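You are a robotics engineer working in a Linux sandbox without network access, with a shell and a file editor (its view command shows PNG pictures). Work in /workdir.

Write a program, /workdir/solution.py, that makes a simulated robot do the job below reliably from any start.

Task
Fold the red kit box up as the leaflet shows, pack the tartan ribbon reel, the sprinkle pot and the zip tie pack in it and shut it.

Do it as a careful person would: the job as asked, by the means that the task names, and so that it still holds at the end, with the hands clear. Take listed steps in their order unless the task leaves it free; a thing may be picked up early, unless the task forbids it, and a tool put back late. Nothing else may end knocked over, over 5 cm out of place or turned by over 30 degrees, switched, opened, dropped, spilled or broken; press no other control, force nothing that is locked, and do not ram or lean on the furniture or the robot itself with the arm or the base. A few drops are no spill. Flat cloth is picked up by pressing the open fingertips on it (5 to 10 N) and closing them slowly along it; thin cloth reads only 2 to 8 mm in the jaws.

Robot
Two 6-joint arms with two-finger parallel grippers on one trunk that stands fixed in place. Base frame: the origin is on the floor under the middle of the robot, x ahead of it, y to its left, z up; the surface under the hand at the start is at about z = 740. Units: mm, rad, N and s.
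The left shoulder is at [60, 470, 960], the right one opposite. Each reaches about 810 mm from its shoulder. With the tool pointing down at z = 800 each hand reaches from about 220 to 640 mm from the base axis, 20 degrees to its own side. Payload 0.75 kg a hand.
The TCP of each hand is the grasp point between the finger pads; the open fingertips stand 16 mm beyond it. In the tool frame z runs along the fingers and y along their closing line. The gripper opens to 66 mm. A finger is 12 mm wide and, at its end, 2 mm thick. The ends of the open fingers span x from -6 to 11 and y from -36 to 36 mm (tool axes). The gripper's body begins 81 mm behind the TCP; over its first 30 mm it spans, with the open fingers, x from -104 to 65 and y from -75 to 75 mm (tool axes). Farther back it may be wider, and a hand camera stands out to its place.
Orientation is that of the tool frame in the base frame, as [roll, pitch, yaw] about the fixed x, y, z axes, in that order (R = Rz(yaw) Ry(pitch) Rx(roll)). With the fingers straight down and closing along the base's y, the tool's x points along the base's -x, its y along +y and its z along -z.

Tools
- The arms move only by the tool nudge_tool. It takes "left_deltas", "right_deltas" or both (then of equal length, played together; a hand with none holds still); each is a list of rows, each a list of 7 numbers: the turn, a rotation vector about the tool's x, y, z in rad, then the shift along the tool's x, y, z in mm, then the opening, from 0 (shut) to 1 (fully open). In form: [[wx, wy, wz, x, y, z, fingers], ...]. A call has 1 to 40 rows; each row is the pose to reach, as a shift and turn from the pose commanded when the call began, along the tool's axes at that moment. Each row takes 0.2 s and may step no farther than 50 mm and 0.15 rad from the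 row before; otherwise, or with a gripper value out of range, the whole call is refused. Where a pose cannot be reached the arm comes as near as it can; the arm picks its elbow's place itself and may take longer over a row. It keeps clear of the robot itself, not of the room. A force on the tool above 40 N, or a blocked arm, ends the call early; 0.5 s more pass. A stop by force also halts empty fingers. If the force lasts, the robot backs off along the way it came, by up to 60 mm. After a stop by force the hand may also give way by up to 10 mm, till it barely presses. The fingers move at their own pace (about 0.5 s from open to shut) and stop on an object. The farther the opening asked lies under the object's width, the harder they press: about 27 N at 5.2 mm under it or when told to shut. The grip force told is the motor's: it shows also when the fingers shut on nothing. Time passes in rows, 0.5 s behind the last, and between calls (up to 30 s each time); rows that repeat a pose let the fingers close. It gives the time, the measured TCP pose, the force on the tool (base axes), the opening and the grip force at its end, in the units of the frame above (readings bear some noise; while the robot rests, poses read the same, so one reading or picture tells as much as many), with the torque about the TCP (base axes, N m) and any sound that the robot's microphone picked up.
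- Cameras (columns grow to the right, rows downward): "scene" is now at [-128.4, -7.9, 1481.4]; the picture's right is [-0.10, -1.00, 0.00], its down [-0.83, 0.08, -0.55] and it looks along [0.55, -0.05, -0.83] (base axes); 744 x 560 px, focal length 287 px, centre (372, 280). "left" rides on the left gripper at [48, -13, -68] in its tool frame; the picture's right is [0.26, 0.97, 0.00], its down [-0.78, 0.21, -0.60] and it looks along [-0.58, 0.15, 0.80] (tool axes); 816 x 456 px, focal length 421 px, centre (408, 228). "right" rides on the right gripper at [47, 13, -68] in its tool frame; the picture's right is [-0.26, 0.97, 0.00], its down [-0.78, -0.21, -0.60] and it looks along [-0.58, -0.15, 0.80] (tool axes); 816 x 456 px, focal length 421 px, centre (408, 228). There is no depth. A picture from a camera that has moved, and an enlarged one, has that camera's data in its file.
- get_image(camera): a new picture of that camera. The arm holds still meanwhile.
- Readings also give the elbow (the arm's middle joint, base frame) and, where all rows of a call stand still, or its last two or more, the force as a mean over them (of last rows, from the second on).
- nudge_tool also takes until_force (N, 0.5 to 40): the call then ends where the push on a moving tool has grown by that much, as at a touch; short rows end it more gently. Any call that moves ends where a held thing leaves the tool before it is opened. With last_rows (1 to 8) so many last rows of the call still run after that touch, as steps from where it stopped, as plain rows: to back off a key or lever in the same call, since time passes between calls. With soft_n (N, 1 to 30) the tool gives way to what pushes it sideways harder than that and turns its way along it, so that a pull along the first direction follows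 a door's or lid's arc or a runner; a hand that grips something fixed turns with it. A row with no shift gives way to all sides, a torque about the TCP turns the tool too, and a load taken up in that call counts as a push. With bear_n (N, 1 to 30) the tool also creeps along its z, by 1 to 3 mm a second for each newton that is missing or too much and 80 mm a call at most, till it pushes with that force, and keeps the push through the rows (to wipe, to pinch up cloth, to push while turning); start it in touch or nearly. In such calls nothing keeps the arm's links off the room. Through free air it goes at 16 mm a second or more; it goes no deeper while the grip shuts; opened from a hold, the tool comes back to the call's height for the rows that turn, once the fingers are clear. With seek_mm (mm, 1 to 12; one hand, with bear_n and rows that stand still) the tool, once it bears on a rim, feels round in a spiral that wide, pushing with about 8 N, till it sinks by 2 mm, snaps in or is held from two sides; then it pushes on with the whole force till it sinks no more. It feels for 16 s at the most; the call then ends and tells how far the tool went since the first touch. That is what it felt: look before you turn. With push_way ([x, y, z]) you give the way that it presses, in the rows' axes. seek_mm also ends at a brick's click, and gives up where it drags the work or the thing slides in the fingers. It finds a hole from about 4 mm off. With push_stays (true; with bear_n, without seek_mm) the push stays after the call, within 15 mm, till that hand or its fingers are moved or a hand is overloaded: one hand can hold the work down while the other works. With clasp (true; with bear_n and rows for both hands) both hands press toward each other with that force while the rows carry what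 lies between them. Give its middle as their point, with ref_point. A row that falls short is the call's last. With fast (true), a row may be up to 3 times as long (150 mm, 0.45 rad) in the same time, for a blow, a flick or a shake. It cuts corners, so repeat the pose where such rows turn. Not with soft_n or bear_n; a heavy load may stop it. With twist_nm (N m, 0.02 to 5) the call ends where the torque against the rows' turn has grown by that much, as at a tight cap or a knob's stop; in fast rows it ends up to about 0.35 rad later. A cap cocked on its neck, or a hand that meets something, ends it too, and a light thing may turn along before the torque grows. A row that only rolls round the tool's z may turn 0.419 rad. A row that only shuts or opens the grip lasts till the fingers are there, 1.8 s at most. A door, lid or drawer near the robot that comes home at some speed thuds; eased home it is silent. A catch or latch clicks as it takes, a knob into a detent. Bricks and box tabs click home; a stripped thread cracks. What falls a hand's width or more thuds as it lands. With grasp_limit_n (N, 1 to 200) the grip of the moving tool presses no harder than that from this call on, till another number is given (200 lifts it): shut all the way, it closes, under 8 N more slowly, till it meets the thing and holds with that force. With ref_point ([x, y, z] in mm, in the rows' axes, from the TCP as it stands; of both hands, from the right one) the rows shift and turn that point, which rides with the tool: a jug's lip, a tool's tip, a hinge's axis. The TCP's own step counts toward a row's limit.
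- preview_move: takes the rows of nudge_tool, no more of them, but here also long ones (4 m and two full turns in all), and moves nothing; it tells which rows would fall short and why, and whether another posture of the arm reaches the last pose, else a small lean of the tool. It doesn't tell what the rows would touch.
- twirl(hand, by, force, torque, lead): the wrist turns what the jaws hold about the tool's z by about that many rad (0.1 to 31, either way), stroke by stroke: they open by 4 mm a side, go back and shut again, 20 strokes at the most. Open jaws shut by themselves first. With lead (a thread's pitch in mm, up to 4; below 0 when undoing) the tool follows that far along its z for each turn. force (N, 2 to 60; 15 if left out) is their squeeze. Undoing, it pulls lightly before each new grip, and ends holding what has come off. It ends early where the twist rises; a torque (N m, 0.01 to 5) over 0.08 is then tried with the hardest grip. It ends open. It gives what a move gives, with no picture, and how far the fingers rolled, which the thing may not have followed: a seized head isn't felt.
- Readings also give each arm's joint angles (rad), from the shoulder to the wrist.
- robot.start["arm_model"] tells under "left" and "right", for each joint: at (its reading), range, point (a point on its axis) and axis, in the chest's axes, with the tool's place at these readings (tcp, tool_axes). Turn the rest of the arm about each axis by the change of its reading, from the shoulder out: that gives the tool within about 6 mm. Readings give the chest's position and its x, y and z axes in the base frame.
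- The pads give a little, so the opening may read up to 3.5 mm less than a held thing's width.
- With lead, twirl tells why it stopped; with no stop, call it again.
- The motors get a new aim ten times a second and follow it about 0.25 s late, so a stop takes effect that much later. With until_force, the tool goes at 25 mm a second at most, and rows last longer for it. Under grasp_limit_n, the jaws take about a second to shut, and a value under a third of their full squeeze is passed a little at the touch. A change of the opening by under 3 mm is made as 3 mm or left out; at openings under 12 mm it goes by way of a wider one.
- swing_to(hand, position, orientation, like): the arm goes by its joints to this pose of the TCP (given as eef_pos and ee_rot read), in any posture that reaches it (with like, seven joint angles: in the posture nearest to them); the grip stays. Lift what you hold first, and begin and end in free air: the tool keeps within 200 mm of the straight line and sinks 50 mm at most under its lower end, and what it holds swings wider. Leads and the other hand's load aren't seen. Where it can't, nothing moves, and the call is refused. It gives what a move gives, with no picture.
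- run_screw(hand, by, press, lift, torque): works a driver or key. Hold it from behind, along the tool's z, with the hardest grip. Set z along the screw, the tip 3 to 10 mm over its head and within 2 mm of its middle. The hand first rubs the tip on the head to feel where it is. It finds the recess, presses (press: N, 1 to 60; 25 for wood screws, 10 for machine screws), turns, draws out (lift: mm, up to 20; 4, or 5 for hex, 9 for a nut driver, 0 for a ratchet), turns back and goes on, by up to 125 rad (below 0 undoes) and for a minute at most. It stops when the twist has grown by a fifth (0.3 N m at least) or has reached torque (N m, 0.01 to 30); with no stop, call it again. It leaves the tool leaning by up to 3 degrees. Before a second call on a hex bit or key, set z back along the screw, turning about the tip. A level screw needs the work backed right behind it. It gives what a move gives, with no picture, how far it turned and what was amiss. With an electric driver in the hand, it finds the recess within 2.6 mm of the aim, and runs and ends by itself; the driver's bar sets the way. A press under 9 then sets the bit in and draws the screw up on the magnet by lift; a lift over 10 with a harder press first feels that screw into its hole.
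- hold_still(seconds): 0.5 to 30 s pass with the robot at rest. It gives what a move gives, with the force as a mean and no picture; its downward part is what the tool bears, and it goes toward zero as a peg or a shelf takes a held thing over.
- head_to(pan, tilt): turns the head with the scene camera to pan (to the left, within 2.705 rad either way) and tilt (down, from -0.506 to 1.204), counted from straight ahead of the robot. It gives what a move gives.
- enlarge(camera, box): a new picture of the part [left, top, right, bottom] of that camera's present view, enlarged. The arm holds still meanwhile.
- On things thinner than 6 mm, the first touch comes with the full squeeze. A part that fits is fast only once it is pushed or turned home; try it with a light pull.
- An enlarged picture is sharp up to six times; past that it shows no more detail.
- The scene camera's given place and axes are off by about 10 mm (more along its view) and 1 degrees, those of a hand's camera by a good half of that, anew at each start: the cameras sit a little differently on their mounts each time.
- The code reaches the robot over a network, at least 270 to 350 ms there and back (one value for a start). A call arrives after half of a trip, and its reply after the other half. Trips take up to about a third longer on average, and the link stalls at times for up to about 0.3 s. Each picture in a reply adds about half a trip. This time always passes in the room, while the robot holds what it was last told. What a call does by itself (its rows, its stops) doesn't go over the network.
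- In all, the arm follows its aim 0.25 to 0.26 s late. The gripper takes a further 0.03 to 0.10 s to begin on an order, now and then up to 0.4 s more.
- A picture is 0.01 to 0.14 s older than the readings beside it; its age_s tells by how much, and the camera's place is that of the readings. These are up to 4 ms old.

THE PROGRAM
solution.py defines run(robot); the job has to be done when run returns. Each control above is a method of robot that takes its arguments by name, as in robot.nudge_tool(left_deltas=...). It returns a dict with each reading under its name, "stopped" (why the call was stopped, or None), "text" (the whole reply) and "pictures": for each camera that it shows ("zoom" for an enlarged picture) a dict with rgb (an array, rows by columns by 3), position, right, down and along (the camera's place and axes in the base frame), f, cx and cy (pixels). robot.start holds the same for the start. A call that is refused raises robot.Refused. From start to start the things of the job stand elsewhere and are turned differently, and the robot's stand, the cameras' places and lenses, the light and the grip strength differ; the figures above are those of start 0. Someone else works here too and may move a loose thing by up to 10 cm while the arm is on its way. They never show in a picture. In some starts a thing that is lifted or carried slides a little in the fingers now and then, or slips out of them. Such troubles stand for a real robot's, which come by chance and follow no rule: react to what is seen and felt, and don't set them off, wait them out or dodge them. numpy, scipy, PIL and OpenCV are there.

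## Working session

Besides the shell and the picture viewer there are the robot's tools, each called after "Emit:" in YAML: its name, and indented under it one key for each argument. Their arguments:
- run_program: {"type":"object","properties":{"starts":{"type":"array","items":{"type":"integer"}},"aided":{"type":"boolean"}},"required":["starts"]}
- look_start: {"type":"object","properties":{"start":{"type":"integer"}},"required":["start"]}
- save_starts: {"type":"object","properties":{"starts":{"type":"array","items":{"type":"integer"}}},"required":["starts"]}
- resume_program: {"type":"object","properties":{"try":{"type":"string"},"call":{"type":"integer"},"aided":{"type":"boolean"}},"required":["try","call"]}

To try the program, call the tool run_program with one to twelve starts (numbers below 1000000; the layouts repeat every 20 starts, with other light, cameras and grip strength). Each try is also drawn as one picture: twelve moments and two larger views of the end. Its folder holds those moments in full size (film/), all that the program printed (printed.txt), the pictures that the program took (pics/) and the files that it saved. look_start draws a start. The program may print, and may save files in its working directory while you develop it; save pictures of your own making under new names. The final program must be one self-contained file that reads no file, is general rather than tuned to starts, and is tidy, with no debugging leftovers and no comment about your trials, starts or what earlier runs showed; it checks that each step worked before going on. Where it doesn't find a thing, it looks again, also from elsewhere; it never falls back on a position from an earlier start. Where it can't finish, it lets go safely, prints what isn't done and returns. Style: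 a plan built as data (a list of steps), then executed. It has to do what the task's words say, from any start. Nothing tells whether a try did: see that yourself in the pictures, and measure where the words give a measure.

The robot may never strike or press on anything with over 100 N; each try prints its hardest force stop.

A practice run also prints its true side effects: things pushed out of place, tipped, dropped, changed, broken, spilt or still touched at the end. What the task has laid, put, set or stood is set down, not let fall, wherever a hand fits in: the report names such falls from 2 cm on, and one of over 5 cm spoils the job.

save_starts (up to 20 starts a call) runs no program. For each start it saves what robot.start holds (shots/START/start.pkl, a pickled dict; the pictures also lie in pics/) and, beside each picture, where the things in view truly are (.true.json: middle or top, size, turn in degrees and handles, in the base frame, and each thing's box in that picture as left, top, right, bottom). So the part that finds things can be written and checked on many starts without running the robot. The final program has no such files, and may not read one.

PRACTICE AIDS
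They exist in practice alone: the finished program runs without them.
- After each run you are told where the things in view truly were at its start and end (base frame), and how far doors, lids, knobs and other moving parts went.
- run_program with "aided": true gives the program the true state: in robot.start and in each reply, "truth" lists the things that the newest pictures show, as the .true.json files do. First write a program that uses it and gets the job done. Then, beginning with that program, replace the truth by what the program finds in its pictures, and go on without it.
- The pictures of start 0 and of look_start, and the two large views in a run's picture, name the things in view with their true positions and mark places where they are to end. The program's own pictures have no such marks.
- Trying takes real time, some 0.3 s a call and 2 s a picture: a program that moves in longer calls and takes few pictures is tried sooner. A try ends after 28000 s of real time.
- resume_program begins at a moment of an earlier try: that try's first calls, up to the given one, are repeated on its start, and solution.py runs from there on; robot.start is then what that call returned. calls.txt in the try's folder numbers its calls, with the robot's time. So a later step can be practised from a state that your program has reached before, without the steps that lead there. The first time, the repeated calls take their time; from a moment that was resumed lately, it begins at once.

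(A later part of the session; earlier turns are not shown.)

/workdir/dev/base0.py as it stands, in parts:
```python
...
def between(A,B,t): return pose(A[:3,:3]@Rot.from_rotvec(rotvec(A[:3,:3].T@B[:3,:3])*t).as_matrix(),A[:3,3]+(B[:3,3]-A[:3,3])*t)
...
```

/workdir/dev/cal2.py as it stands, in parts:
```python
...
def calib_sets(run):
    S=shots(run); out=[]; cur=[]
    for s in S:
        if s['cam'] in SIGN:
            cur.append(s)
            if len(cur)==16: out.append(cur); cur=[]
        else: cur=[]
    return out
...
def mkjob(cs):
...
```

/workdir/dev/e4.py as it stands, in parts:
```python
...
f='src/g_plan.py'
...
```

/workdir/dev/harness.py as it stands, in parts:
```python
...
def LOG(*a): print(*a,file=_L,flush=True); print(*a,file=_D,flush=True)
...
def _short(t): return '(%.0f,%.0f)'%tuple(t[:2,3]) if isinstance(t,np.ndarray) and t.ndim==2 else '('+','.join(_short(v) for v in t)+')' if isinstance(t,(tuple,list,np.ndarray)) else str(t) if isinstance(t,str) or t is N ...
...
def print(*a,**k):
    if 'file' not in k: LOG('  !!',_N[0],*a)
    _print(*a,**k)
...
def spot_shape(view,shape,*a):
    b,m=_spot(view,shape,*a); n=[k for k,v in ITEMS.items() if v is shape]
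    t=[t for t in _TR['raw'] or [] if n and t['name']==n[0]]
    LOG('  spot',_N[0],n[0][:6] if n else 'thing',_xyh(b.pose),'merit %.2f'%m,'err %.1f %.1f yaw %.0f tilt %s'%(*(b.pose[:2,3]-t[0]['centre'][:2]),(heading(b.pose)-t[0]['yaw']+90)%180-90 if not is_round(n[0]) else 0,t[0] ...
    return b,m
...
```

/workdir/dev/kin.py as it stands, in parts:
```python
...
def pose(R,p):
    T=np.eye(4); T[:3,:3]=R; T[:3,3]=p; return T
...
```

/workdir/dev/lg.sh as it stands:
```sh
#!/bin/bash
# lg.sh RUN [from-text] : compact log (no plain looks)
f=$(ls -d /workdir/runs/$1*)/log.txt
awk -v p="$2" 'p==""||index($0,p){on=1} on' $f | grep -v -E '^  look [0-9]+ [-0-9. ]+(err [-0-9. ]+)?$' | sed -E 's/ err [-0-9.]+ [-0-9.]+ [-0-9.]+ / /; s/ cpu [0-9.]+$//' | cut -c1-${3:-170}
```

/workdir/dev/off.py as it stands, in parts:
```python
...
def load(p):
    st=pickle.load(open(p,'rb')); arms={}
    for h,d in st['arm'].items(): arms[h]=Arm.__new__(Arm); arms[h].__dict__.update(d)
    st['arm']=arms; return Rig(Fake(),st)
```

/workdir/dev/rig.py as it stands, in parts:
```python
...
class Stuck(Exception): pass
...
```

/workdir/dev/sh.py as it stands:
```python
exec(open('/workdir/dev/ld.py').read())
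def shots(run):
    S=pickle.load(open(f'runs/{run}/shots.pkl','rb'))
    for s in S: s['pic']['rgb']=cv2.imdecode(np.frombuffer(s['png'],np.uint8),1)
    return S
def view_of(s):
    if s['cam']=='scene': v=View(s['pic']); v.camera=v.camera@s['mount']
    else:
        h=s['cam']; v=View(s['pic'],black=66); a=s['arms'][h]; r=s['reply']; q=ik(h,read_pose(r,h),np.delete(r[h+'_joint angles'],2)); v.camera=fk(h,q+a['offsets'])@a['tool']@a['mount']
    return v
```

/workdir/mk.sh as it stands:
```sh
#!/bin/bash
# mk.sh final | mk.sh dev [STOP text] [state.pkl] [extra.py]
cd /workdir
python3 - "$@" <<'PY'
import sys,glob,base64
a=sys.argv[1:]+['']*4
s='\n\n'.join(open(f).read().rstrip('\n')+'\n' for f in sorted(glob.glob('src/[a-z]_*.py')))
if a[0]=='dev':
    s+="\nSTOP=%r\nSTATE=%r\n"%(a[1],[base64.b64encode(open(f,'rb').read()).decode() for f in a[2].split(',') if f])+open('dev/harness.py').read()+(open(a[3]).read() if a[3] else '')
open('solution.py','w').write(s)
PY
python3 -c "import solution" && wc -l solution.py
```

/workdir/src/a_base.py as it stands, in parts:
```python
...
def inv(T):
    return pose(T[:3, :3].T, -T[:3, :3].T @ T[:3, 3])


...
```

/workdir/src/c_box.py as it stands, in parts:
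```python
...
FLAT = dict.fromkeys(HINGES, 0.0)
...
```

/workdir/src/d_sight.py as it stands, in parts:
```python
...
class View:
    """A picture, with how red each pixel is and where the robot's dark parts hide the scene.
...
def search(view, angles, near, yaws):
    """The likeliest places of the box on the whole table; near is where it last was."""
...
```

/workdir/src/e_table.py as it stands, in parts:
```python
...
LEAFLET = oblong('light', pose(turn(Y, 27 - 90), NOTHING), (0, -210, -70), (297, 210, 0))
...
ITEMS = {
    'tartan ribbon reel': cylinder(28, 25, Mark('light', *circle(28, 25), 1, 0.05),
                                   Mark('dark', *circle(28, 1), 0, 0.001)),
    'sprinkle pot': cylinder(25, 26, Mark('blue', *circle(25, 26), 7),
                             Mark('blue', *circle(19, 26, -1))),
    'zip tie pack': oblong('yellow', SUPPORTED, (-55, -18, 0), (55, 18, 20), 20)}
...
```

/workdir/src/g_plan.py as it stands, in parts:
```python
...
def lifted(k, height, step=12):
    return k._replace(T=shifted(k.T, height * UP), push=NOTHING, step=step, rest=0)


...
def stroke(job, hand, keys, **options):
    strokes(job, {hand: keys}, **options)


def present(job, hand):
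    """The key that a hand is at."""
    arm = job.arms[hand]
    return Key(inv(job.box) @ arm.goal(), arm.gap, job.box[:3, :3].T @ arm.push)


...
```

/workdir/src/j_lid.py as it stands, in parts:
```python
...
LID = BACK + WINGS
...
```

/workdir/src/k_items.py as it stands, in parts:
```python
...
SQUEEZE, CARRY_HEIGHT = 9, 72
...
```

```bash
cd /workdir && free -m; cat /sys/fs/cgroup/memory.max /sys/fs/cgroup/memory.peak /sys/fs/cgroup/memory.events 2>/dev/null; nproc; ls runs/120_start145/pics | tail -4; ls -la --time-style=full-iso runs/120_start14[4-6]/detail.txt runs/120_start14[4-6]/state_0.pkl runs/120_start14[46]/state_[56]?.pkl | cut -c24-; cat src/d_sight.py
```

```text
               total        used        free      shared  buff/cache   available
Mem:            3984         292        3761          13         108        3691
Swap:              0           0           0
2
067_left.json
067_left.png
071_left.json
071_left.png
t 41636 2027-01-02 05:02:39.451279092 +0000 runs/120_start144/detail.txt
t  6726 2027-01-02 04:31:44.799223980 +0000 runs/120_start144/state_0.pkl
t  6873 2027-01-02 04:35:35.635381891 +0000 runs/120_start144/state_59.pkl
t  2002 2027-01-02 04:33:07.143214315 +0000 runs/120_start145/detail.txt
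t  6713 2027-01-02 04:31:17.855475546 +0000 runs/120_start145/state_0.pkl
t 39886 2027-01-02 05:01:26.407276422 +0000 runs/120_start146/detail.txt
t  6720 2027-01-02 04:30:50.330643637 +0000 runs/120_start146/state_0.pkl
t  6877 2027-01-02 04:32:58.451021290 +0000 runs/120_start146/state_59.pkl
# ---------------------------------------------------------------------------- seeing the box

RIMS = rim_samples(5.0)
BORDERS = {name: np.linspace(c, np.roll(c, -1, 0), 10, axis=1).reshape(-1, 3)
           for name, c in CORNERS.items()}
Edges = namedtuple('Edges', 'panel point pixel normal tan mask')
Fit = namedtuple('Fit', 'camera angles seen share score')


def camera_pose(picture):
    axes = np.array([picture['right'], picture['down'], picture['along']]).T
    return pose(Rotation.from_matrix(axes).as_matrix(), picture['position'])


def sample(image, pixels):
    at = (pixels - 0.5).astype(np.float32)
    return cv2.remap(image, at[..., 0], at[..., 1], cv2.INTER_LINEAR,
                     borderMode=cv2.BORDER_REPLICATE)


def disc(size):
    return cv2.getStructuringElement(cv2.MORPH_ELLIPSE, (size, size))


def peaks(strength, good, reach):
    """For each row, the offset from its middle of the best good peak, and whether it has one."""
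    offsets = np.arange(strength.shape[1]) - strength.shape[1] // 2
    merit = np.where(good, strength / (1 + (2 * offsets / reach) ** 2), 0)[:, 1:-1]
    merit *= (strength[:, 1:-1] >= strength[:, :-2]) & (strength[:, 1:-1] >= strength[:, 2:])
    rows, k = np.arange(len(merit)), merit.argmax(1) + 1
    a, b, c = (strength[rows, k + d] for d in (-1, 0, 1))
    return offsets[k] + np.clip((a - c) / np.minimum(a - 2 * b + c, -1e-6) / 2, -1, 1), \
        merit[rows, k - 1] > 0


class View:
    """A picture, with how red each pixel is and where the robot's dark parts hide the scene.

    Where a camera shows the card pale, the redness is raised to make up for that.
    """

    def __init__(self, picture, black=0):
        self.f, self.centre = picture['f'], np.array([picture['cx'], picture['cy']])
        self.camera = camera_pose(picture)
        self.rgb = cv2.GaussianBlur(picture['rgb'].astype(np.float32), (0, 0), 0.7)
        self.size = np.array(self.rgb.shape[1::-1])
        red, green, blue = cv2.split(self.rgb)
        self.chroma = red - green
        glare = 1 + 0.6 * np.clip((red - 215) / 40, 0, 1)
        redness = glare * self.chroma / (red + green + 20)
        usual = np.append(redness[(redness > 0.2) & (np.abs(green - blue) < self.chroma / 4)], 1)
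        self.red = np.minimum(redness / np.clip(np.median(usual) / 0.41, 0.7, 1), 0.42)
        grey = (self.red < 0.24) & (self.red > -0.1)
        dark = self.rgb.max(2) < np.where(grey, np.where(self.near_platform(), 120, 80), black)
        dark = cv2.morphologyEx(np.uint8(dark), cv2.MORPH_OPEN, disc(7))
        self.hidden = np.float32(cv2.dilate(dark, disc(9)))
        self.card = np.clip((self.red - 0.26) / 0.08, -1, 1) * (1 - self.hidden)

    def project(self, camera, points):
        d = (points - camera[:3, 3]) @ camera[:3, :3]
        return self.centre + self.f * d[..., :2] / np.maximum(d[..., 2:], 1)

    def cast(self, camera, pixels, z):
        """Where the rays through pixels meet the level z."""
        d = (np.asarray(pixels, float) - self.centre) / self.f @ camera[:3, :2].T + camera[:3, 2]
        return camera[:3, 3] + d * (z - camera[2, 3]) / d[..., 2:]

    def near_platform(self):
        """Which pixels may show the robot's own platform."""
        pixels, eye = np.indices(self.size).T, self.camera[:3, 3]
        hits = np.array([self.cast(self.camera, pixels, z[2]) for z in PLATFORM[1:]])
        ahead = (hits - eye) @ self.camera[:3, 2] > 0
        return (ahead & (hits[..., 0] < PLATFORM.high[0] + 20)).any(0)

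    def inside(self, pixels, border=3):
        return ((pixels > border) & (pixels < self.size - border)).all(-1)

    def edges(self, camera, angles):
        """Where the box, seen from this pose in its frame, shows red against something else."""
        F, eye = places(angles), camera[:3, 3]
        eyes = np.einsum('kji,kj->ki', F[:, :3, :3], eye - F[:, :3, 3])
        face = np.where(eyes[:, 2] > CARD / 2, CARD, 0)
        mask = np.zeros(self.size[::-1], np.uint8)
        for name, T, z in zip(NAMES, F, face):
            border = apply(T, BORDERS[name] + z * UP)
            border = border[(border - eye) @ camera[:3, 2] > 10]
            if len(border):
                cv2.fillPoly(mask, [np.int32((self.project(camera, border) - 0.5) * 8)], 1, shift=3)

        k, point, way, cut = RIMS
        out = np.cross(way, UP)
        near, far = point + face[k, None] * UP, point + (CARD - face[k, None]) * UP
        local = np.array([near, far, near + way, near + out])
        world = np.einsum('nij,mnj->mni', F[k, :3, :3], local) + F[k, :3, 3]
        at, behind, ahead, beside = self.project(camera, world)
        rays = (world[0] - eye) @ F[:, :3, :3]
        hit = (CARD / 2 - eyes[:, 2:]) / (rays[..., 2] + 1e-9)
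        spots = eyes[:, None, :2] + hit[..., None] * rays[..., :2]
        within = (spots @ HULLS[:, :, :2].transpose(0, 2, 1) + HULLS[:, None, :, 2] < 1).all(2)
        within &= (hit > 0) & (hit < 1 - 2 / norm(world[0] - eye))
        within[k, np.arange(len(k))] = False
        seen = ~within.any(0) & self.inside(at) & ((world[0] - eye) @ camera[:3, 2] > 30)

        normal = unit((ahead - at)[:, ::-1] * (1, -1))
        band = cut & (((eyes[k] - near) * out).sum(1) > 0)
        normal *= np.sign(((beside - at + band[:, None] * (behind - at)) * normal).sum(1))[:, None]
        width = band * ((behind - at) * normal).sum(1)
        band &= (width > 1.2) & ((world[3] - world[0])[:, 2] > 0.45)
        blurred = np.where(band | (width <= 0), 0, 1.5 / np.maximum(width, 2.5))[:, None]
        near, at = near + blurred * (far - near), at + blurred * (behind - at)

        def covered(pixels):
            column, row = np.clip(pixels, 0, self.size - 1).astype(int).T
            return mask[row, column] > 0

        first = seen & covered(at - 2.5 * normal) & (band | ~covered(at + 2.5 * normal))
        second = seen & band & covered(behind + 2.5 * normal)
        return Edges(np.r_[k[first], k[second]], np.r_[near[first], far[second]],
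                     np.r_[at[first], behind[second]], np.r_[normal[first], -normal[second]],
                     np.r_[band[first], band[second]], mask)

    def profiles(self, edges, reach):
        """Across each edge: how sharply red falls off, where that can be card, and if in sight."""
        offsets = np.arange(-reach - 3, reach + 3.5)
        pixels = edges.pixel[:, None] + offsets[:, None] * edges.normal[:, None]
        red, hidden = sample(self.red, pixels), sample(self.hidden, pixels)[:, 2:-2] > 0.5
        hidden |= ~self.inside(pixels[:, 2:-2])
        level = np.where(edges.tan[:, None], red, sample(self.chroma, pixels))
        fall, inner = level[:, 1:-3] - level[:, 3:-1], level[:, :-4]
        outer = np.minimum(level[:, 3:-1], level[:, 4:]) / np.where(edges.tan, .72, .55)[:, None]
        good = (red[:, :-4] > 0.28) & (fall > inner / 8) & (outer < inner) & ~hidden
        return fall, good, ~hidden[:, reach + 1]

    def match(self, edges, reach):
        """The edges that have a partner in the picture, moved to the partner's pixel."""
        if not len(edges.panel):
            return edges
        offset, found = peaks(*self.profiles(edges, reach)[:2], reach)
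        edges = edges._replace(pixel=edges.pixel + offset[:, None] * edges.normal)
        return Edges(*(column[found] for column in edges[:-1]), edges.mask)

    def judge(self, camera, angles, reach=2):
        """How well a guess explains the picture, and the share of its edges that are there."""
        edges = self.edges(camera, angles)
        if not len(edges.panel):
            return -np.inf, 0
        _, good, shown = self.profiles(edges, reach)
        found = (good[:, 1:-1].any(1) & shown).sum()
        area = cv2.mean(self.card, edges.mask)[0] * cv2.countNonZero(edges.mask)
        scale = self.f / norm(camera[:3, 3])
        return found - 0.45 * shown.sum() + area / (60 * scale ** 2), found / max(shown.sum(), 40)

    def refine(self, camera, angles, slack, hinge_slack, reaches):
        """Fits the camera's pose in the box frame and the creases to the picture's edges.

        slack says how far the box may turn (rad) and shift, hinge_slack how far a crease may.
        """
        prior = np.r_[slack, np.radians(np.ones(len(HINGES)) * hinge_slack) + 1e-6]
        total, doubt, angles = np.zeros(len(prior)), prior, dict(angles)
        for reach in reaches:
            found = self.match(self.edges(camera, angles), reach)
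            if len(found.panel) < 12:
                break
            F = places(angles)
            P = np.einsum('nij,nj->ni', F[found.panel, :3, :3], found.point) + F[found.panel, :3, 3]
            d = (P - camera[:3, 3]) @ camera[:3, :3]
            slope = np.c_[found.normal, -(found.normal * d[:, :2]).sum(1) / d[:, 2]]
            slope = self.f * slope / d[:, 2:] @ camera[:3, :3].T
            J = [np.cross(P, slope), slope]
            for j, name in enumerate(HINGES):
                lever = P - apply(F[j + 1], PANELS[name].hinge)
                axis = F[j + 1, :3, :3] @ cross(PANELS[name].way, UP)
                J.append((np.cross(lever, slope) @ axis * CARRIED[found.panel, j])[:, None])
            J = np.hstack(J) * prior
            error = ((found.pixel - self.project(camera, P)) * found.normal).sum(1)
            step = np.zeros(len(prior))
            for width in np.geomspace(reach, max(reach / 5, 0.7), 6):
                weighted = J.T / (1 + ((error - J @ step) / width) ** 2) ** 2 / (2 * width) ** 2
                covariance = np.linalg.inv(weighted @ J + np.eye(len(prior)))
                step = covariance @ (weighted @ error - total)
            total, doubt = total + step, np.sqrt(np.diag(covariance)) * prior
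            camera = inv(twist(step[:6] * prior[:6])) @ camera
            for name, change in zip(HINGES, np.degrees(step[6:] * prior[6:])):
                angles[name] += change
        score, share = self.judge(camera, angles)
        edges = self.edges(camera, angles)
        support = CARRIED[self.match(edges, 2).panel].sum(0) / (CARRIED[edges.panel].sum(0) + 4)
        seen = {name for name, d, s in zip(HINGES, np.degrees(doubt[6:]), support)
                if d < 3 and s > 0.35}
        return Fit(camera, angles, seen, share, score)


SLIDING = np.array([.001, .001, .05, 12, 12, .3])
PLAN_X, PLAN_Y = np.mgrid[40:860:5.0, -880:640:5.0]


def plan_view(view, image):
    """An image laid out on the table's plane, on the grid PLAN_X, PLAN_Y."""
    pixels = view.project(view.camera, np.dstack([PLAN_X, PLAN_Y, np.full_like(PLAN_X, TABLE)]))
    return sample(image, pixels) * view.inside(pixels)


def follow(view, camera, angles, guesses):
    """Fits the box to a view; guesses gives the range in which to look for some creases.

    If the first of these isn't found, they are gone through again, and then from their lowest.
    """
    def scan(start):
        fit = view.refine(camera, start, SLIDING, 0.7, (24, 12, 6, 3))
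        for name, (low, high) in guesses.items():
            step = 1.2 if name in BACK[:2] else 3
            tries = [{**fit.angles, name: a} for a in np.arange(low, high + step, step)]
            best = max(tries, key=lambda guess: view.judge(fit.camera, guess, 3)[0])
            fit = view.refine(fit.camera, best, SLIDING, slack, (8, 4))
        return view.refine(fit.camera, fit.angles, SLIDING, slack, (6, 3, 3))

    slack = np.array([15 if name in guesses else 0.7 for name in HINGES])
    found = scan({**angles, **{name: (low + high) / 2 for name, (low, high) in guesses.items()
                               if not low - 10 < angles[name] < high + 10}})
    for start in (found.angles, {name: span[0] for name, span in guesses.items()}):
        if not shows(found.seen, guesses):
            found = max(found, scan({**angles, **start}), key=lambda fit: fit.score)
    return found


def shows(seen, guesses):
    """Whether the crease that matters, the first of the guesses, is among those seen."""
    return seen >= set(list(guesses)[:1])


def search(view, angles, near, yaws):
    """The likeliest places of the box on the whole table; near is where it last was."""
    seen, found = np.float32(plan_view(view, view.card)), []
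    for yaw in yaws:
        B, shape = on_table(*near, yaw), np.zeros((181, 181), np.uint8)
        for name, F in zip(NAMES, places(angles)):
            pixels = view.project(view.camera, apply(B @ F, CORNERS[name]))
            cells = (view.cast(view.camera, pixels, TABLE)[:, :2] - near) / 5 + 90
            cv2.fillPoly(shape, [np.int32(cells[:, ::-1] * 8)], 1, shift=3)
        template = np.float32(shape * 2.0 - cv2.dilate(shape, disc(7)))
        scores = cv2.matchTemplate(np.pad(seen, 90), template, cv2.TM_CCORR)
        cell = np.unravel_index(scores.argmax(), scores.shape)
        found.append((scores[cell], PLAN_X[cell], PLAN_Y[cell], yaw))
    return [on_table(*spot[1:]) for spot in sorted(found, reverse=True)[:3]]
```

```bash
cd /workdir && cat dev/cal2.py dev/ld.py; cat src/e_table.py
```

```text
exec(open('/workdir/dev/sh.py').read())
def calib_sets(run):
    S=shots(run); out=[]; cur=[]
    for s in S:
        if s['cam'] in SIGN:
            cur.append(s)
            if len(cur)==16: out.append(cur); cur=[]
        else: cur=[]
    return out
def true_box(run):
    for s in shots(run):
        for t in s['truth'] or []:
            if t['name']=='red kit box': return on_table(*t['centre'][:2],t['yaw'])
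def mkjob(cs):
    job=Job.__new__(Job); job.arms={}; job.box=cs[0]['box']; job.attempt=0
    for h in SIGN:
        a=job.arms[h]=Arm.__new__(Arm); a.__dict__.update(cs[0]['arms'][h]); a.offsets=np.zeros(6); a.tool=np.eye(4); a.mount=a.told_mount
    sh=[]
    for s in cs:
        h=s['cam']; r=s['reply']; q=ik(h,read_pose(r,h),np.delete(r[h+'_joint angles'],2)); v=View(s['pic'],black=66); v.camera=fk(h,q)@job.arms[h].mount
        sh.append((h,q,v,r[h+'_opening']))
    for h in SIGN:
        f=[(v,g) for hh,q,v,g in sh if hh==h]; fit_mount(job.arms[h],(f[::2],f[1::2]))
    return job,[x[:3] for x in sh]
xyh=lambda B:'%.0f,%.0f,%.1f'%(B[0,3],B[1,3],heading(B)%360)
import os,glob,pickle,time,sys,json
os.chdir('/workdir')
for _f in sorted(glob.glob('src/[a-y]_*.py')): exec(compile(open(_f).read(),_f,'exec'))
np.set_printoptions(suppress=True,linewidth=200,precision=2)
sys.path.insert(0,'dev')
from mont import montage
def tname(n): return n[12:].replace('lid flap','flap').replace('lid wing','wing')
def ab(n): return ''.join(w[0] for w in n.split())
def truth_state(truth,A,B):
    A=dict(A); T={tname(t['name']):t for t in truth if t['name'].startswith('red kit box')}
    for n,t in T.items():
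        if 'now' in t: A[n]=t['now']
    ns=[n for n in T if n in FLAT and 'wing' not in n and 'ear' not in n]
    P=np.array([apply(place(n,A),PANELS[n].hinge) for n in ns]+[[0,0,1.5]]*('' in T)); Q=np.array([T[n]['pivot'] for n in ns]+([T['']['centre']] if '' in T else []))
    if len(P)>1: B=on_table(*least_squares(lambda x:(apply(on_table(*x),P)-Q)[:,:2].ravel(),[*B[:2,3],heading(B)]).x)
    return A,B,[n for n in T if n in FLAT]
def draw(v,camera,A,reach=3):
    im=np.uint8(v.rgb).copy(); im[v.hidden>0,2]+=60; e=v.edges(camera,A); _,good,shown=v.profiles(e,reach)
    for p,g,s in zip(e.pixel,good.any(1),shown): cv2.circle(im,(int(p[0]),int(p[1])),1,(0,255,0) if g else (255,255,0) if s else (0,128,255),-1)
    return im
# ---------------------------------------------------------------------------- seeing the table
# A mark is an outline on a thing inside of which a tint is stronger than outside. Where
# the outline faces the camera it lies lower by its drop; where not, it counts by its back.

Block = namedtuple('Block', 'pose low high')
Mark = namedtuple('Mark', 'tint rim out drop back', defaults=(0, 1))
Shape = namedtuple('Shape', 'block marks')
TINTS = {'light': lambda r, g, b: np.log(np.minimum(np.minimum(r, g), b) + 10) / 0.12,
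         'dark': lambda r, g, b: -np.log(np.maximum(np.maximum(r, g), b) + 10) / 0.5,
         'yellow': lambda r, g, b: np.maximum(np.minimum(r, g) - b, 0) / (r + g + b + 30) / 0.1,
         'blue': lambda r, g, b: np.maximum(b - np.maximum(r, 0.8 * g), 0) / (r + g + b + 30) / 0.08}


def circle(radius, z, facing=1):
    angles = np.arange(0, 360, 12)
    out = np.c_[cos(angles), sin(angles), 0 * angles]
    return radius * out + z * UP, facing * out


def oblong(tint, placed, low, high, drop=0):
    """A block whose top face shows as a rectangle of this tint."""
    t = np.linspace(0.08, 0.92, 10)
    rim = np.r_[np.c_[t, 0 * t], np.c_[t, 0 * t + 1], np.c_[0 * t, t], np.c_[0 * t + 1, t]]
    rim = low + np.c_[rim, np.ones(len(rim))] * np.subtract(high, low)
    out = np.repeat([-Y, Y, -X, X], len(t), 0)
    return Shape(Block(placed, low, high), [Mark(tint, rim, out, drop)])


def cylinder(radius, height, *marks):
    return Shape(Block(SUPPORTED, (-radius, -radius, 0), (radius, radius, height)), marks)


SUPPORTED = pose(np.eye(3), 3.5 * UP)
PLATFORM = Block(np.eye(4), (-400, -700, 765), (182, 700, 836))
LEAFLET = oblong('light', pose(turn(Y, 27 - 90), NOTHING), (0, -210, -70), (297, 210, 0))
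TRAY = oblong('light', np.eye(4), (-140, -80, -60), (140, 80, 12))
ITEMS = {
    'tartan ribbon reel': cylinder(28, 25, Mark('light', *circle(28, 25), 1, 0.05),
                                   Mark('dark', *circle(28, 1), 0, 0.001)),
    'sprinkle pot': cylinder(25, 26, Mark('blue', *circle(25, 26), 7),
                             Mark('blue', *circle(19, 26, -1))),
    'zip tie pack': oblong('yellow', SUPPORTED, (-55, -18, 0), (55, 18, 20), 20)}


def spot_shape(view, shape, spans, widths):
    """Where, among the spans of x, y and yaw, a shape fits a view best: its block and a merit."""
    tints = {mark.tint: TINTS[mark.tint](*cv2.split(view.rgb)) for mark in shape.marks}
    for width in widths:
        places = np.array(list(product(*spans[:2], [0])))
        found = []
        for yaw in spans[2]:
            T, merit = on_table(0, 0, yaw) @ shape.block.pose, 0
            eye = apply(inv(T), view.camera[:3, 3] - places.mean(0))
            for tint, rim, out, drop, back in shape.marks:
                facing = (unit(eye - rim) * out).sum(1) > 0.1
                rim, weight = rim - np.outer(facing, drop * UP), np.where(facing, 1, back)
                points = apply(T, [rim - width * out, rim + width * out])
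                inner, outer = view.project(view.camera, points[:, None] + places[:, None])
                step = np.clip(sample(tints[tint], inner) - sample(tints[tint], outer), -0.4, 1)
                merit += step * view.inside(inner) @ weight / weight.sum() / len(shape.marks)
            found.append((merit.max(), *places[merit.argmax(), :2], yaw))
        merit, *best = max(found)
        spans = [middle + np.arange(-4, 5) * np.ptp(span[:2]) / 3 if len(span) > 1 else span
                 for middle, span in zip(best, spans)]
    return shape.block._replace(pose=on_table(*best) @ shape.block.pose), merit


def red_heaps(view, B):
    """Blocks for the large red things that lie beside the flat blank."""
    blank = np.zeros(PLAN_X.shape, np.uint8)
    cells = (box_points(B, FLAT)[:, 1::-1] - (PLAN_Y[0, 0], PLAN_X[0, 0])) / 5
    cv2.fillConvexPoly(blank, cv2.convexHull(np.int32(cells)), 1)
    red = np.uint8((plan_view(view, view.card) > 0.3) & (cv2.dilate(blank, disc(9)) == 0))
    count, labels = cv2.connectedComponents(cv2.morphologyEx(red, cv2.MORPH_CLOSE, disc(7)))
    heaps = [np.c_[PLAN_X[labels == k], PLAN_Y[labels == k]] for k in range(1, count)]
    return [Block(np.eye(4), (*heap.min(0), TABLE - 60), (*heap.max(0), TABLE + 60))
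            for heap in heaps if len(heap) > 300]
```

```bash
cd /workdir && cat > dev/mem.py <<'E'
exec(open('/workdir/dev/cal2.py').read())
import tracemalloc,resource
r='120_start146'; S=shots(r); cs=calib_sets(r)[0]; sc=[s for s in S if s['cam']=='scene' and not s['zoom']][0]; zm=[s for s in S if s['zoom']][1]
tracemalloc.start()
def peak(name,f):
    tracemalloc.reset_peak(); a=tracemalloc.get_traced_memory()[0]; t=time.time(); x=f(); b,p=tracemalloc.get_traced_memory()
    print('%-12s kept %5.0f MB  peak %5.0f MB  %.1f s'%(name,(b-a)/1e6,(p-a)/1e6,time.time()-t)); return x
v=peak('view',lambda:View(sc['pic']))
job,sh=peak('mounts',lambda:mkjob(cs)); print([(inv(a.told_mount)@a.mount)[:3,3] for a in job.arms.values()])
peak('search',lambda:search(v,FLAT,(400,-100),range(0,360,5)))
print(peak('leaflet',lambda:spot_shape(v,LEAFLET,(np.arange(430,780,7.),np.arange(-480,230,7.),np.arange(-30,31,3.)),(6,3,3)))[1])
z=View(zm['pic'])
print(peak('zip',lambda:spot_shape(z,ITEMS['zip tie pack'],[*np.add.outer((414,167),np.arange(-150,150,3.5)),np.arange(0,180,8)],(3,2,1.5)))[1])
print('maxrss',resource.getrusage(resource.RUSAGE_SELF).ru_maxrss/1e3)
E
python3 dev/mem.py; python3 -c "
import resource,solution; print('import',resource.getrusage(resource.RUSAGE_SELF).ru_maxrss/1e3)"; ls -la runs/120_start146/shots.pkl; df -h /workdir | tail -1; du -sh runs
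```

```text
view         kept    15 MB  peak    74 MB  0.1 s
mounts       kept   215 MB  peak   444 MB  1.9 s
[array([0.06, 1.58, 3.44]), array([  6.04,   1.08, -11.45])]
search       kept     0 MB  peak     4 MB  0.2 s
leaflet      kept     0 MB  peak    45 MB  0.4 s
0.9958340644836425
zip          kept     0 MB  peak    65 MB  0.7 s
1.0
maxrss 808.48
import 95.08
-rw-r--r-- 1 agent agent 48289285 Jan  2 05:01 runs/120_start146/shots.pkl
/dev/vda        252G  8.1G   74G  10% /
6.6G	runs
```

```bash
cd /workdir && bash dev/lg.sh 120_start143 "FOLD THE LEFT BACK EAR" | awk '/^TUCK/{exit} 1' | cut -c1-260; echo; bash dev/lg.sh 120_start144 "FOLD THE LEFT FRONT EAR" | awk '/^TUCK/{exit} 1' | cut -c1-170; echo; bash dev/lg.sh 120_start148 "FOLD THE LEFT FRONT EAR" | awk '/^RAISE/{exit} 1' | cut -c1-170; echo;  bash dev/lg.sh 120_start146 "TUCK" | awk '/^LIFT/{exit} 1' | cut -c1-170
```

```text
FOLD THE LEFT BACK EAR try 0 call 177 t 481
  slide 177 391 -158 179.0 -> 400 -162 179.0 ['r(0,30)']
  slide 187 394 -159 179.0 -> 400 -162 179.0 ['r(0,30)']
  !! 192 Trying to fold the left back ear: the hands find no postures for it.
  look 197 393 -160 179.0 ls=98/97 lbe=-45/-45
FOLD THE LEFT BACK EAR try 1 call 197 t 537
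  plan 197 r 2.4 None l 2.1 (-50,-130)
  look 207 394 -161 178.8 ls=91/90 lbe=95/94
FOLD THE LEFT FRONT EAR try 0 call 207 t 574
  slide 207 394 -161 178.8 -> 340 -150 178.8 ['r(0,30)']
  slide 221 342 -149 181.5 -> 340 -162 181.5 ['r(0,30)']
  plan 228 l 4.6 None r 1.2 (0,55)
  look 238 340 -158 181.7 ls?91/92 lfe?-46/88
  look 240 340 -158 181.8 ls=92/92 lfe=90/88
RAISE THE FRONT WALL try 0 call 240 t 664
  slide 240 340 -158 181.8 -> 350 -174 181.8 ['r(0,30)']
  plan 250 l 2.6 (20,0,-1,(22,14,22)) r 0.5 (0,30)
  look 265 348 -173 181.2 fw=-2/0 wt=2/-0
  look 274 348 -173 181.1 fw=-2/0 wt=2/-0
  look 283 348 -173 180.9 fw=-2/0 wt=2/0
   # 286 a hand was blocked stopped in row 2 (right hand): the force on the tool passed its limit at 40 N (the readings are from after the stop); the commanded pose is no
  !! 286 Trying to raise the front wall: a hand was blocked.
  look 297 350 -177 180.9 fw=-1/1 wt=3/0
RAISE THE FRONT WALL try 1 call 297 t 795
  plan 297 l 2.0 (0,0,1,(30,20,36)) r 0.6 (0,30)
  look 311 350 -178 181.0 fw=36/37 wt=1/1
  look 312 350 -178 181.0 fw=36/37 wt=1/1

FOLD THE LEFT FRONT EAR try 0 call 169 t 455
  slide 169 372 -138 180.6 -> 340 -150 180.6 ['r(0,30)']
  look 173 372 -138 180.7 lfe?-45/-36
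  look 177 345 -149 182.1 lfe?-45/-36
  look 179 342 -149 182.2 lfe?-45/-36
  slide 180 342 -149 182.2 -> 340 -150 180.0 ['l(0,-180)', 'r(-55,230)']
  look 183 341 -149 182.2 lfe?-45/-36
  look 187 340 -150 181.4 lfe?-45/-36
  !! 188 Trying to fold the left front ear: the hands find no postures for it.
  look 195 339 -150 181.4 ls=91/91 lfe=-36/-36
FOLD THE LEFT FRONT EAR try 1 call 195 t 525
  plan 195 l 5.0 None r 1.4 (0,55)
  look 206 340 -150 181.4 ls?91/92 lfe?-36/91
  look 208 339 -150 181.4 ls=93/92 lfe=93/91
RAISE THE FRONT WALL try 0 call 208 t 572
  slide 208 339 -150 181.4 -> 335 -150 181.4 ['r(0,30)']
  slide 216 337 -151 181.5 -> 335 -150 181.5 ['r(0,30)']
  !! 221 Trying to raise the front wall: the hands find no postures for it.
  look 226 337 -151 181.5 fw=-2/0 wt=2/-0
RAISE THE FRONT WALL try 1 call 226 t 605
  slide 226 337 -151 181.5 -> 350 -162 181.5 ['r(0,30)']
  plan 235 l 2.0 (0,0,1,(30,20,36)) r 0.2 (0,65)
  look 249 354 -168 179.6 fw=-2/0 wt=3/0
  look 258 355 -172 178.6 fw=-2/0 wt=7/6
  look 267 355 -172 178.7 fw=33/34 wt=11/10
  look 268 355 -172 178.6 fw=33/34 wt=11/10

FOLD THE LEFT FRONT EAR try 0 call 171 t 464
  slide 171 389 -233 189.3 -> 370 -246 170.0 ['l(55,-180)', 'r(-55,230)']
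  look 175 388 -232 189.4 lfe?-46/-36
  look 179 376 -247 175.9 lfe?-46/-36
  look 181 374 -248 171.6 lfe?-46/-36
  look 183 373 -246 170.0 lfe?-46/-36
  slide 184 373 -246 170.0 -> 370 -246 170.0 ['r(0,30)']
  look 187 373 -246 169.9 lfe?-46/-36
  look 191 373 -246 170.0 lfe?-46/-36
  !! 192 Trying to fold the left front ear: the hands find no postures for it.
  look 197 373 -246 170.0 ls=93/92 lfe=-35/-36
FOLD THE LEFT FRONT EAR try 1 call 197 t 543
  plan 197 r 5.5 None l 2.4 (50,-130)
  look 206 374 -247 169.9 ls=93/92 lfe=91/89

TUCK THE INNER WALL IN try 0 call 213 t 577
  slide 213 352 -148 179.7 -> 360 -90 179.7 ['r(0,30)']
  look 217 351 -149 179.6 wt=15/6 iw=0/11 lfe?101/88
  look 221 362 -97 179.6 wt=15/6 iw=0/11 lfe?101/88
  look 223 362 -91 179.7 wt=15/6 iw=0/11 lfe?101/88
  plan 224 l 1.7 0 r 0.3 (20,65)
  look 226 362 -90 179.7 wt=15/6 iw=0/11 lfe?101/88
  look 229 362 -90 179.7 wt=15/6 iw=0/11 lfe?101/88
   # 232 ['stopped in row 15 (left hand): the held thing left the tool; the commanded pose is now the measured one']
  look 252 361 -89 179.9 wt=84/70 iw?96/109 lfe?101/90
  look 261 361 -89 180.0 fw=88/90 wt?84/70 iw?96/108 lfe?101/90
TUCK THE INNER WALL IN try 1 call 261 t 698
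  plan 261 l 1.5 0 r 0.3 (20,65)
  look 265 361 -90 179.9 wt=84/70 iw?96/108 lfe?101/90
  look 268 361 -90 179.9 wt=84/70 iw?96/108 lfe?101/90
   # 276 ['heard: click, click']
  look 279 360 -89 180.1 lfe?101/90
  look 284 360 -89 180.1 fw=87/89 wt?84/90 iw?96/90 lfe?101/90
```

```bash
cd /workdir && for r in runs/120_* runs/107_* runs/102_*; do echo "$(basename $r): $(awk '/^RAISE THE FRONT/{on=1} /^TUCK/{on=0} on' $r/log.txt | grep -E 'plan|fw[=?]|#' | sed -E 's/ *plan [0-9]+ l ([0-9.]+) (\([^ ]*\)) r.*/[\1 \2]/; s/ *look [0-9]+ ([0-9]+) .*fw[=?][-0-9]+\/([-0-9]+) wt[=?][-0-9]+\/([-0-9]+).*/\1:\2,\3/; s/ *# .*(blocked|left the tool).*/#\1/' | uniq -c | sed -E 's/ *1 //; s/^ *([2-9]) /\1x/' | tr '\n' ' ' | cut -c1-200)"; done; awk '/^RAISE THE FRONT/{on=1} /^TUCK/{on=0} on' runs/120_start143/detail.txt | sed -n '18,27p;46,52p' | cut -c1-200
```

```text
120_start140: [1.8 (20,0,1,(22,14,22))] 369:-0,11 2x369:31,14 
120_start141: [3.9 (20,0,-1,(22,14,22))] 352:-0,6 2x352:31,10 
120_start142: [2.0 (20,0,1,(22,14,22))] 375:-0,4 2x375:29,7 
120_start143: [2.6 (20,0,-1,(22,14,22))] 2x348:0,-0 348:0,0 #blocked 350:1,0 [2.0 (0,0,1,(30,20,36))] 2x350:37,1 
120_start144: 337:0,-0 [2.0 (0,0,1,(30,20,36))] 354:0,0 355:0,6 2x355:34,10 
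120_start145: 
120_start146: [0.7 (20,0,-1,(22,14,22))] 351:-0,3 2x352:33,6 
120_start147: [0.3 (20,0,1,(22,14,22))] 353:0,-0 353:-0,4 2x354:35,7 
120_start148: [5.9 (20,0,-1,(30,20,36))] 357:-0,1 2x357:34,4 
120_start149: [3.4 (20,0,-1,(22,14,22))] 352:-0,7 2x353:33,10 
107_start130: [0.5 (20,0,1,(22,14,22))] 372:0,-0 373:0,-0 374:1,-0 2x376:1,10 [1.1 (0,0,1,(30,20,36))] 2x376:33,13 
107_start131: [0.3 (20,0,-1,(22,14,22))] 357:0,-0 358:0,4 2x359:33,8 
107_start132: [2.3 (53,0,1,(30,20,36))] 339:-0,1 2x339:36,1 
107_start133: [3.6 (20,0,1,(22,14,22))] 351:1,-0 351:3,10 2x351:32,14 
107_start134: [1.4 (20,0,1,(22,14,22))] 350:-0,10 2x350:32,13 
107_start135: [0.7 (0,0,1,(30,20,36))] 352:-0,8 2x352:32,10 
107_start136: [0.2 (20,0,1,(22,14,22))] 372:1,-0 373:0,6 2x374:35,9 
107_start137: [0.2 (0,0,-1,(22,14,22))] 342:-0,8 341:33,11 342:33,11 
107_start138: [0.1 (20,0,1,(22,14,22))] 373:0,-0 373:-0,8 2x374:33,11 
107_start139: [1.7 (53,0,1,(30,20,36))] 352:0,-0 353:-0,0 #blocked 350:1,1 [1.9 (53,0,-1,(30,20,36))] 2x351:37,1 
102_start120: [1.8 (53,0,1,(22,14,22))] 374:0,-0 374:-0,0 2x374:-0,10 [1.8 (53,0,1,(22,14,22))] 2x374:33,13 
102_start121: [3.5 (0,0,1,(30,20,36))] 352:0,-0 353:-0,3 2x353:35,6 
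102_start122: [3.9 (0,0,1,(22,14,22))] 373:0,9 2x374:32,12 
102_start123: [4.9 (0,0,-1,(22,14,22))] 341:0,-0 342:0,-0 2x343:0,0 [3.9 (0,0,-1,(22,14,22))] 344:0,-0 3x345:0,-0 [3.5 (0,0,-1,(22,14,22))] 346:1,-0 347:0,-0 2x348:1,0 [3.2 (0,0,1,(30,20,36))] 348:0,7 2x348:34,10 
102_start124: [2.3 (0,0,1,(22,14,22))] 351:0,7 2x352:34,10 
102_start125: [4.9 (0,0,1,(22,14,22))] 387:-0,7 2x387:34,11 
102_start126: [2.8 (20,0,-1,(22,14,22))] 357:0,7 2x358:34,10 
102_start127: [1.1 (20,0,1,(22,14,22))] 386:-0,6 2x386:34,10 
102_start128: [5.8 (20,0,-1,(30,20,36))] 351:0,0 352:-0,0 2x352:0,5 [6.0 (20,0,-1,(30,20,36))] 2x351:35,8 
102_start129: [4.8 (20,0,-1,(22,14,22))] 383:0,7 2x383:34,10 
255 nudg t696 | r8 at -1 27 3 short -1 -2 1 push 0 0 -19 F -2 -3 25 gap 60 grip 0.1
  look 256 348 -172 181.4 err 1.8 2.1 0.3 
257 nudg t703 | l28 at 20 -188 52 short -0 -0 -1 push 0 0 0 F 1 -3 3 gap 62 grip 0.1 | r0 at -1 27 3 short -1 -2 1 push 0 0 -19 F -2 -3 25 gap 60 grip 0.2
258 nudg t706 | l13 at 22 -178 12 short -2 -1 -1 push 0 10 -3 F 8 -22 8 gap 63 grip 4.4 | r13 at -1 27 3 short -1 -2 1 push -0 -6 -19 F -5 3 24 gap 60 grip 0.0
259 nudg t708 | l2 at 21 -176 15 short -1 -2 1 push 0 13 6 F 3 -19 -6 gap 65 grip 8.3 | r2 at -1 28 3 short -1 -2 1 push -0 -8 -19 F 0 9 25 gap 60 grip 0.1
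260 nudg t710 | l3 at 21 -175 26 short -1 -3 -1 push 0 12 5 F 4 -18 -5 gap 65 grip 7.7 | r3 at -1 28 3 short -1 -3 1 push 0 -7 -19 F -0 8 24 gap 60 grip 0.0
261 nudg t711 | l3 at 22 -155 50 short -2 -19 -19 push 0 12 5 F 0 -2 -5 gap 62 grip 0.0 | r3 at -1 28 3 short -1 -2 1 push -0 -7 -19 F 0 6 22 gap 60 grip 0.1
262 nudg t713 | l5 at 20 -161 57 short -0 -9 -13 push -0 5 3 F 5 -11 -0 gap 62 grip 0.0 | r5 at -1 28 3 short -1 -2 1 push -0 -3 -19 F -0 4 24 gap 60 grip 0.0
263 nudg t715 | l7 at 22 -152 67 short -2 -7 -7 push -0 5 2 F 6 -12 2 gap 62 grip 0.0 | r7 at -1 28 3 short -1 -2 1 push 0 -3 -19 F -1 4 23 gap 60 grip 0.0
264 nudg t722 | l29 at 19 -191 61 short 1 0 1 push 0 0 0 F -8 11 -4 gap 62 grip 0.1 | r29 at -1 28 3 short -1 -2 1 push 0 0 -19 F -4 -4 26 gap 60 grip 0.1
  look 283 348 -173 180.9 err 2.0 2.1 0.3 fw=-2/0 wt=2/0
284 nudg t766 | l2 at 18 -189 51 short 2 1 1 push 0 0 0 F 6 -9 3 gap 62 grip 0.1 | r0 at -1 27 3 short -1 -3 1 push 0 0 -19 F -3 -3 25 gap 60 grip 0.8
285 nudg t769 | l13 at 22 -177 12 short -2 -1 -1 push 0 10 -3 F 8 -23 10 gap 64 grip 4.1 | r13 at -1 28 3 short -1 -3 1 push -0 -6 -19 F -1 8 20 gap 60 grip 0.2
   # 286 a hand was blocked stopped in row 2 (right hand): the force on the tool passed its limit at 40 N (the readings are from after the stop); the commanded pose is now the measured one [('l', [21.
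  !! 286 Trying to raise the front wall: a hand was blocked.
287 nudg t773 | l9 at 22 -193 54 short -1 2 3 push 0 0 0 F -6 10 -6 gap 66 grip 0.1
288 nudg t776 | r9 at 4 37 48 short -1 0 -0 push 0 0 0 F -7 -7 -5 gap 66 grip 0.1
```

```bash
cd /workdir && bash dev/lg.sh 120_start149 "PACK THE TARTAN" | awk '/^PACK THE SPR/{exit} 1' | cut -c1-200; for r in runs/120_*; do python3 - $r <<'E'
import pickle,sys,re,glob
d=sys.argv[1]; log=open(d+'/log.txt').read()
m=re.search(r'LIFT THE LID[A-Z ]* try 0 call (\d+)',log)
if m:
    A=pickle.load(open(d+'/state_%s.pkl'%m[1],'rb'))['TA']
    last=[l for l in log.split('\n') if l.startswith('  look')][-1]
    print(d[5:],'ears %.0f %.0f'%(A['right back ear'],A['left back ear']),'| end:',re.sub(r'.*err [-0-9.]+ [-0-9.]+ [-0-9.]+ ','',last))
E
done; grep -l -i -E "slip|slid " runs/*/log.txt | head; grep -h -E "^ +# " runs/1[012]*/log.txt | sed -E 's/^ +# [0-9]+ //; s/[0-9]+/N/g' | cut -c1-110 | sort | uniq -c | sort -rn | head -12
```

```text
PACK THE TARTAN RIBBON REEL try 0 call 343 t 978
  slide 343 376 -93 180.3 -> 335 -70 180.3 ['r(0,30)']
  plan 355 l 1.1 None l 2.2 (-32,34)
  spot 359 tartan 354 228 0.0 merit 0.37 err 2.0 -0.1 yaw 0 tilt 0
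  spot 362 tartan 358 226 0.0 merit 0.97 err 6.2 -2.5 yaw 0 tilt 0
PACK THE TARTAN RIBBON REEL try 1 call 362 t 1026
  plan 362 l 2.9 None l 0.8 (-32,42)
  spot 365 tartan 358 225 0.0 merit 0.94 err 6.4 -3.4 yaw 0 tilt 0
  spot 374 tartan 370 -113 0.0 merit 0.93 err 4.6 -2.9 yaw 0 tilt 0
120_start140 ears 88 92 | end: wt=84/89 iw?96/90 bw=88/88 l=95/94 f?86/86
120_start141 ears 92 93 | end: wt=84/90 iw?96/89 bw=90/88 l=93/94 f?86/86
120_start142 ears 90 91 | end: iw?96/90 bw=90/88 l=93/94 f?86/86
120_start143 ears 89 94 | end: wt=84/90 iw?96/89 bw=88/88 l=95/94 f?86/86
120_start144 ears 90 91 | end: iw?96/90 bw=90/88 l=94/94 f?86/86
120_start146 ears 90 92 | end: wt=84/89 iw?96/90 bw=89/88 l=94/94 f?86/85 lfe?101/90
120_start147 ears 90 91 | end: wt=84/90 iw?96/89 bw=90/88 l=93/94 f?86/86 lfe?99/90
120_start148 ears 89 94 | end: bw=91/88 l=92/94 f=75/86 lbe?95/90
120_start149 ears 90 91 | end: bw=89/88 l=96/94 f?86/86
     28 ['heard: click, click']
     15 ['stopped in row N (left hand): the held thing left the tool; the commanded pose is now the measured one']
     14 a hand was blocked stopped in row N (right hand): the force on the tool passed its limit at N N (the readings 
      4 a hand met too much force stopped in row N (left hand): the force on the tool passed its limit at N N (the rea
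      3 a hand met too much force stopped in row N (left hand): the arm was blocked (hand on the other arm); the comma
      2 a hand was blocked  [('l', [N.N, -N.N, N.N]), ('r', [-N.N, N.N, N.N])]
      1 a hand was blocked stopped in row N (left hand): the force on the tool passed its limit at N N (the readings a
      1 a hand met too much force stopped in row N (right hand): the force on the tool passed its limit at N N (the re
      1 a hand met too much force stopped in row N (left hand): the arm was blocked; the commanded pose is now the mea
```

```bash
cd /workdir && grep -E "^PACK THE TARTAN.*try 0" runs/120_start14[017]/log.txt; cat > dev/x_drop.py <<'E'
_sd=set_down
_FR={377:[.25,.55,.9],422:[.62,.8,.45],387:[.4,.68,.7]}
_DROPS=[]
def set_down(job,k):
    name=[n for n in ITEMS if n not in job.packed][0]
    if name in _DROPS: return _sd(job,k)
    fr={0:[.25,.55,.9],1:[.62,.8,.45],2:[.4,.68,.7]}[_WHICH[0]][len(_DROPS)]; _DROPS.append(name)
    closed,here=k._replace(gap=0),present(job,'left')
    a,b=[lifted(c,k.T[2,3]+CARRY_HEIGHT-c.T[2,3],10) for c in (here,closed)]
    m=a._replace(T=between(a.T,b.T,fr))
    stroke(job,'left',[a,m],carrying=True); LOG('  DROP',name,_short(m.T[:3,3]))
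    stroke(job,'left',[m._replace(gap=66,rest=4)],grasp_limit_n=200); job.arms['left'].gap=0
    raise Stuck('dropped')
_WHICH=[0]
def EXTRA(job): _WHICH[0]=int(np.argmin([abs(job.items['sprinkle pot'].pose[1,3]-y)+abs(job.items['sprinkle pot'].pose[0,3]-x) for x,y in((520,258),(411,136),(378,239))]))
E
python3 - <<'E'
import re
for s in (140,141,147):
    m=re.search(r'PACK THE TARTAN[A-Z ]* try 0 call (\d+)',open('/workdir/runs/120_start%d/log.txt'%s).read()); print('runs/120_start%d/state_%s.pkl'%(s,m[1]),end=',')
E
```

```text
runs/120_start140/log.txt:PACK THE TARTAN RIBBON REEL try 0 call 305 t 904
runs/120_start141/log.txt:PACK THE TARTAN RIBBON REEL try 0 call 348 t 1020
runs/120_start147/log.txt:PACK THE TARTAN RIBBON REEL try 0 call 315 t 898
runs/120_start140/state_305.pkl,runs/120_start141/state_348.pkl,runs/120_start147/state_315.pkl,
```

```bash
cd /workdir && ./mk.sh dev "" runs/120_start140/state_305.pkl,runs/120_start141/state_348.pkl,runs/120_start147/state_315.pkl dev/x_drop.py
```

```text
2511 solution.py
```

Emit:
resume_program:
  try: "120_start140"
  call: 305
  aided: true

```text
start 140: the program ran to its end; ended at 1051 s after 98 calls; force stops 0; side effects: trim ribbon was dropped, not set down; tartan ribbon reel was let fall 6 cm into its place; picture: runs/121_start140/film.png
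truly, at the start (base frame, mm): red kit box middle [321.0, -69.0, 741.0], turned 160.0 degrees; tartan ribbon reel middle [605.0, 260.0, 756.0], turned 91.0 degrees; red kit box inside top [321.0, -71.0, 743.0], turned 160.0 degrees; sprinkle pot middle [520.0, 258.0, 757.0], turned 91.0 degrees; zip tie pack middle [435.0, 256.0, 754.0], turned 91.0 degrees; towel middle [430.0, 433.0, 761.0], its own corners [[564.0, 447.0, 742.0], [491.0, 495.0, 741.0], [295.0, 369.0, 763.0], [421.0, 448.0, 783.0]], 21% lying open; trims tray middle [515.0, 258.0, 746.0], turned 91.0 degrees; red kit box right side middle [206.0, -28.0, 741.0], turned to 0.0 degrees (shut 90.0, open 0.0); red kit box inner wall middle [383.0, 105.0, 741.0], turned to 0.0 degrees (shut 90.0, open 0.0); red kit box back wall middle [279.0, -189.0, 741.0], turned to -0.0 degrees (shut 90.0, open 0.0); red kit box front wall middle [364.0, 51.0, 741.0], turned to -0.0 degrees (shut 90.0, open 0.0); red kit box wall top middle [374.0, 78.0, 741.0], turned to -0.0 degrees (shut 90.0, open 0.0); red kit box left side middle [436.0, -110.0, 741.0], turned to 0.0 degrees (shut 90.0, open 0.0); red kit box right front ear middle [249.0, 92.0, 741.0], turned to -0.0 degrees (shut 90.0, open 0.0); red kit box left back ear middle [394.0, -229.0, 741.0], turned to 0.0 degrees (shut 90.0, open 0.0); red kit box left front ear middle [479.0, 10.0, 741.0], turned to -0.0 degrees (shut 90.0, open 0.0)
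truly, at the end (base frame, mm): red kit box middle [341.0, -71.0, 741.0], turned -177.0 degrees; tartan ribbon reel middle [547.0, 161.0, 760.0], turned 80.0 degrees; red kit box inside top [341.0, -72.0, 743.0], turned -177.0 degrees; sprinkle pot middle [520.0, 258.0, 757.0], turned 91.0 degrees; zip tie pack middle [435.0, 256.0, 754.0], turned 91.0 degrees; red kit box lid flap middle [360.0, -383.0, 888.0], turned to 50.8 degrees (shut 90.0, open 0.0); towel middle [430.0, 433.0, 761.0], its own corners [[564.0, 447.0, 742.0], [491.0, 495.0, 741.0], [295.0, 369.0, 763.0], [421.0, 448.0, 783.0]], 21% lying open; red t-shirt middle [474.0, -703.0, 772.0], its own corners (two of the hem, then the upper outer ends) [[470.0, -624.0, 741.0], [478.0, -696.0, 741.0], [376.0, -752.0, 741.0], [551.0, -648.0, 741.0]], the middle of its top edge [451.0, -787.0, 745.0], 21% lying open; red kit box right lid wing middle [264.0, -297.0, 836.0], turned to 92.9 degrees (shut 90.0, open 0.0); red kit box lid middle [355.0, -299.0, 817.0], turned to 3.6 degrees (shut 90.0, open 0.0); red kit box left lid wing middle [445.0, -286.0, 836.0], turned to 93.4 degrees (shut 90.0, open 0.0); trims tray middle [515.0, 258.0, 746.0], turned 91.0 degrees; red kit box back wall middle [349.0, -195.0, 754.0], turned to 28.2 degrees (shut 90.0, open 0.0)
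truly, parts that move: red kit box right side turns from 90 (shut) to 0 (open) degrees: 0 at the start, 0 to 155.2 on the way, 90 at the end; red kit box inner wall turns from 90 (shut) to 0 (open) degrees: 0 at the start, 0 to 102.8 on the way, 89.9 at the end; red kit box back wall turns from 90 (shut) to 0 (open) degrees: -0 at the start, -0.1 to 88.4 on the way, 28.2 at the end; red kit box front wall turns from 90 (shut) to 0 (open) degrees: -0 at the start, -0 to 90.1 on the way, 89.4 at the end; red kit box wall top turns from 90 (shut) to 0 (open) degrees: -0 at the start, -0.1 to 96.8 on the way, 89.3 at the end; red kit box left side turns from 90 (shut) to 0 (open) degrees: 0 at the start, 0 to 161.8 on the way, 91.5 at the end; red kit box right front ear turns from 90 (shut) to 0 (open) degrees: -0 at the start, -55.2 to 128.9 on the way, 89.6 at the end; red kit box left back ear turns from 90 (shut) to 0 (open) degrees: 0 at the start, -76.9 to 135.9 on the way, 92.4 at the end
Trying to pack the tartan ribbon reel: dropped.
After trying to pack the tartan ribbon reel: the tartan ribbon reel is not to be seen.
After trying to pack the tartan ribbon reel: the tartan ribbon reel is not to be seen.
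After trying to pack the tartan ribbon reel: the tartan ribbon reel is not to be seen.
After trying to pack the tartan ribbon reel: the tartan ribbon reel is not to be seen.
After trying to pack the tartan ribbon reel: the tartan ribbon reel is not to be seen.
NOT DONE pack the tartan ribbon reel
```

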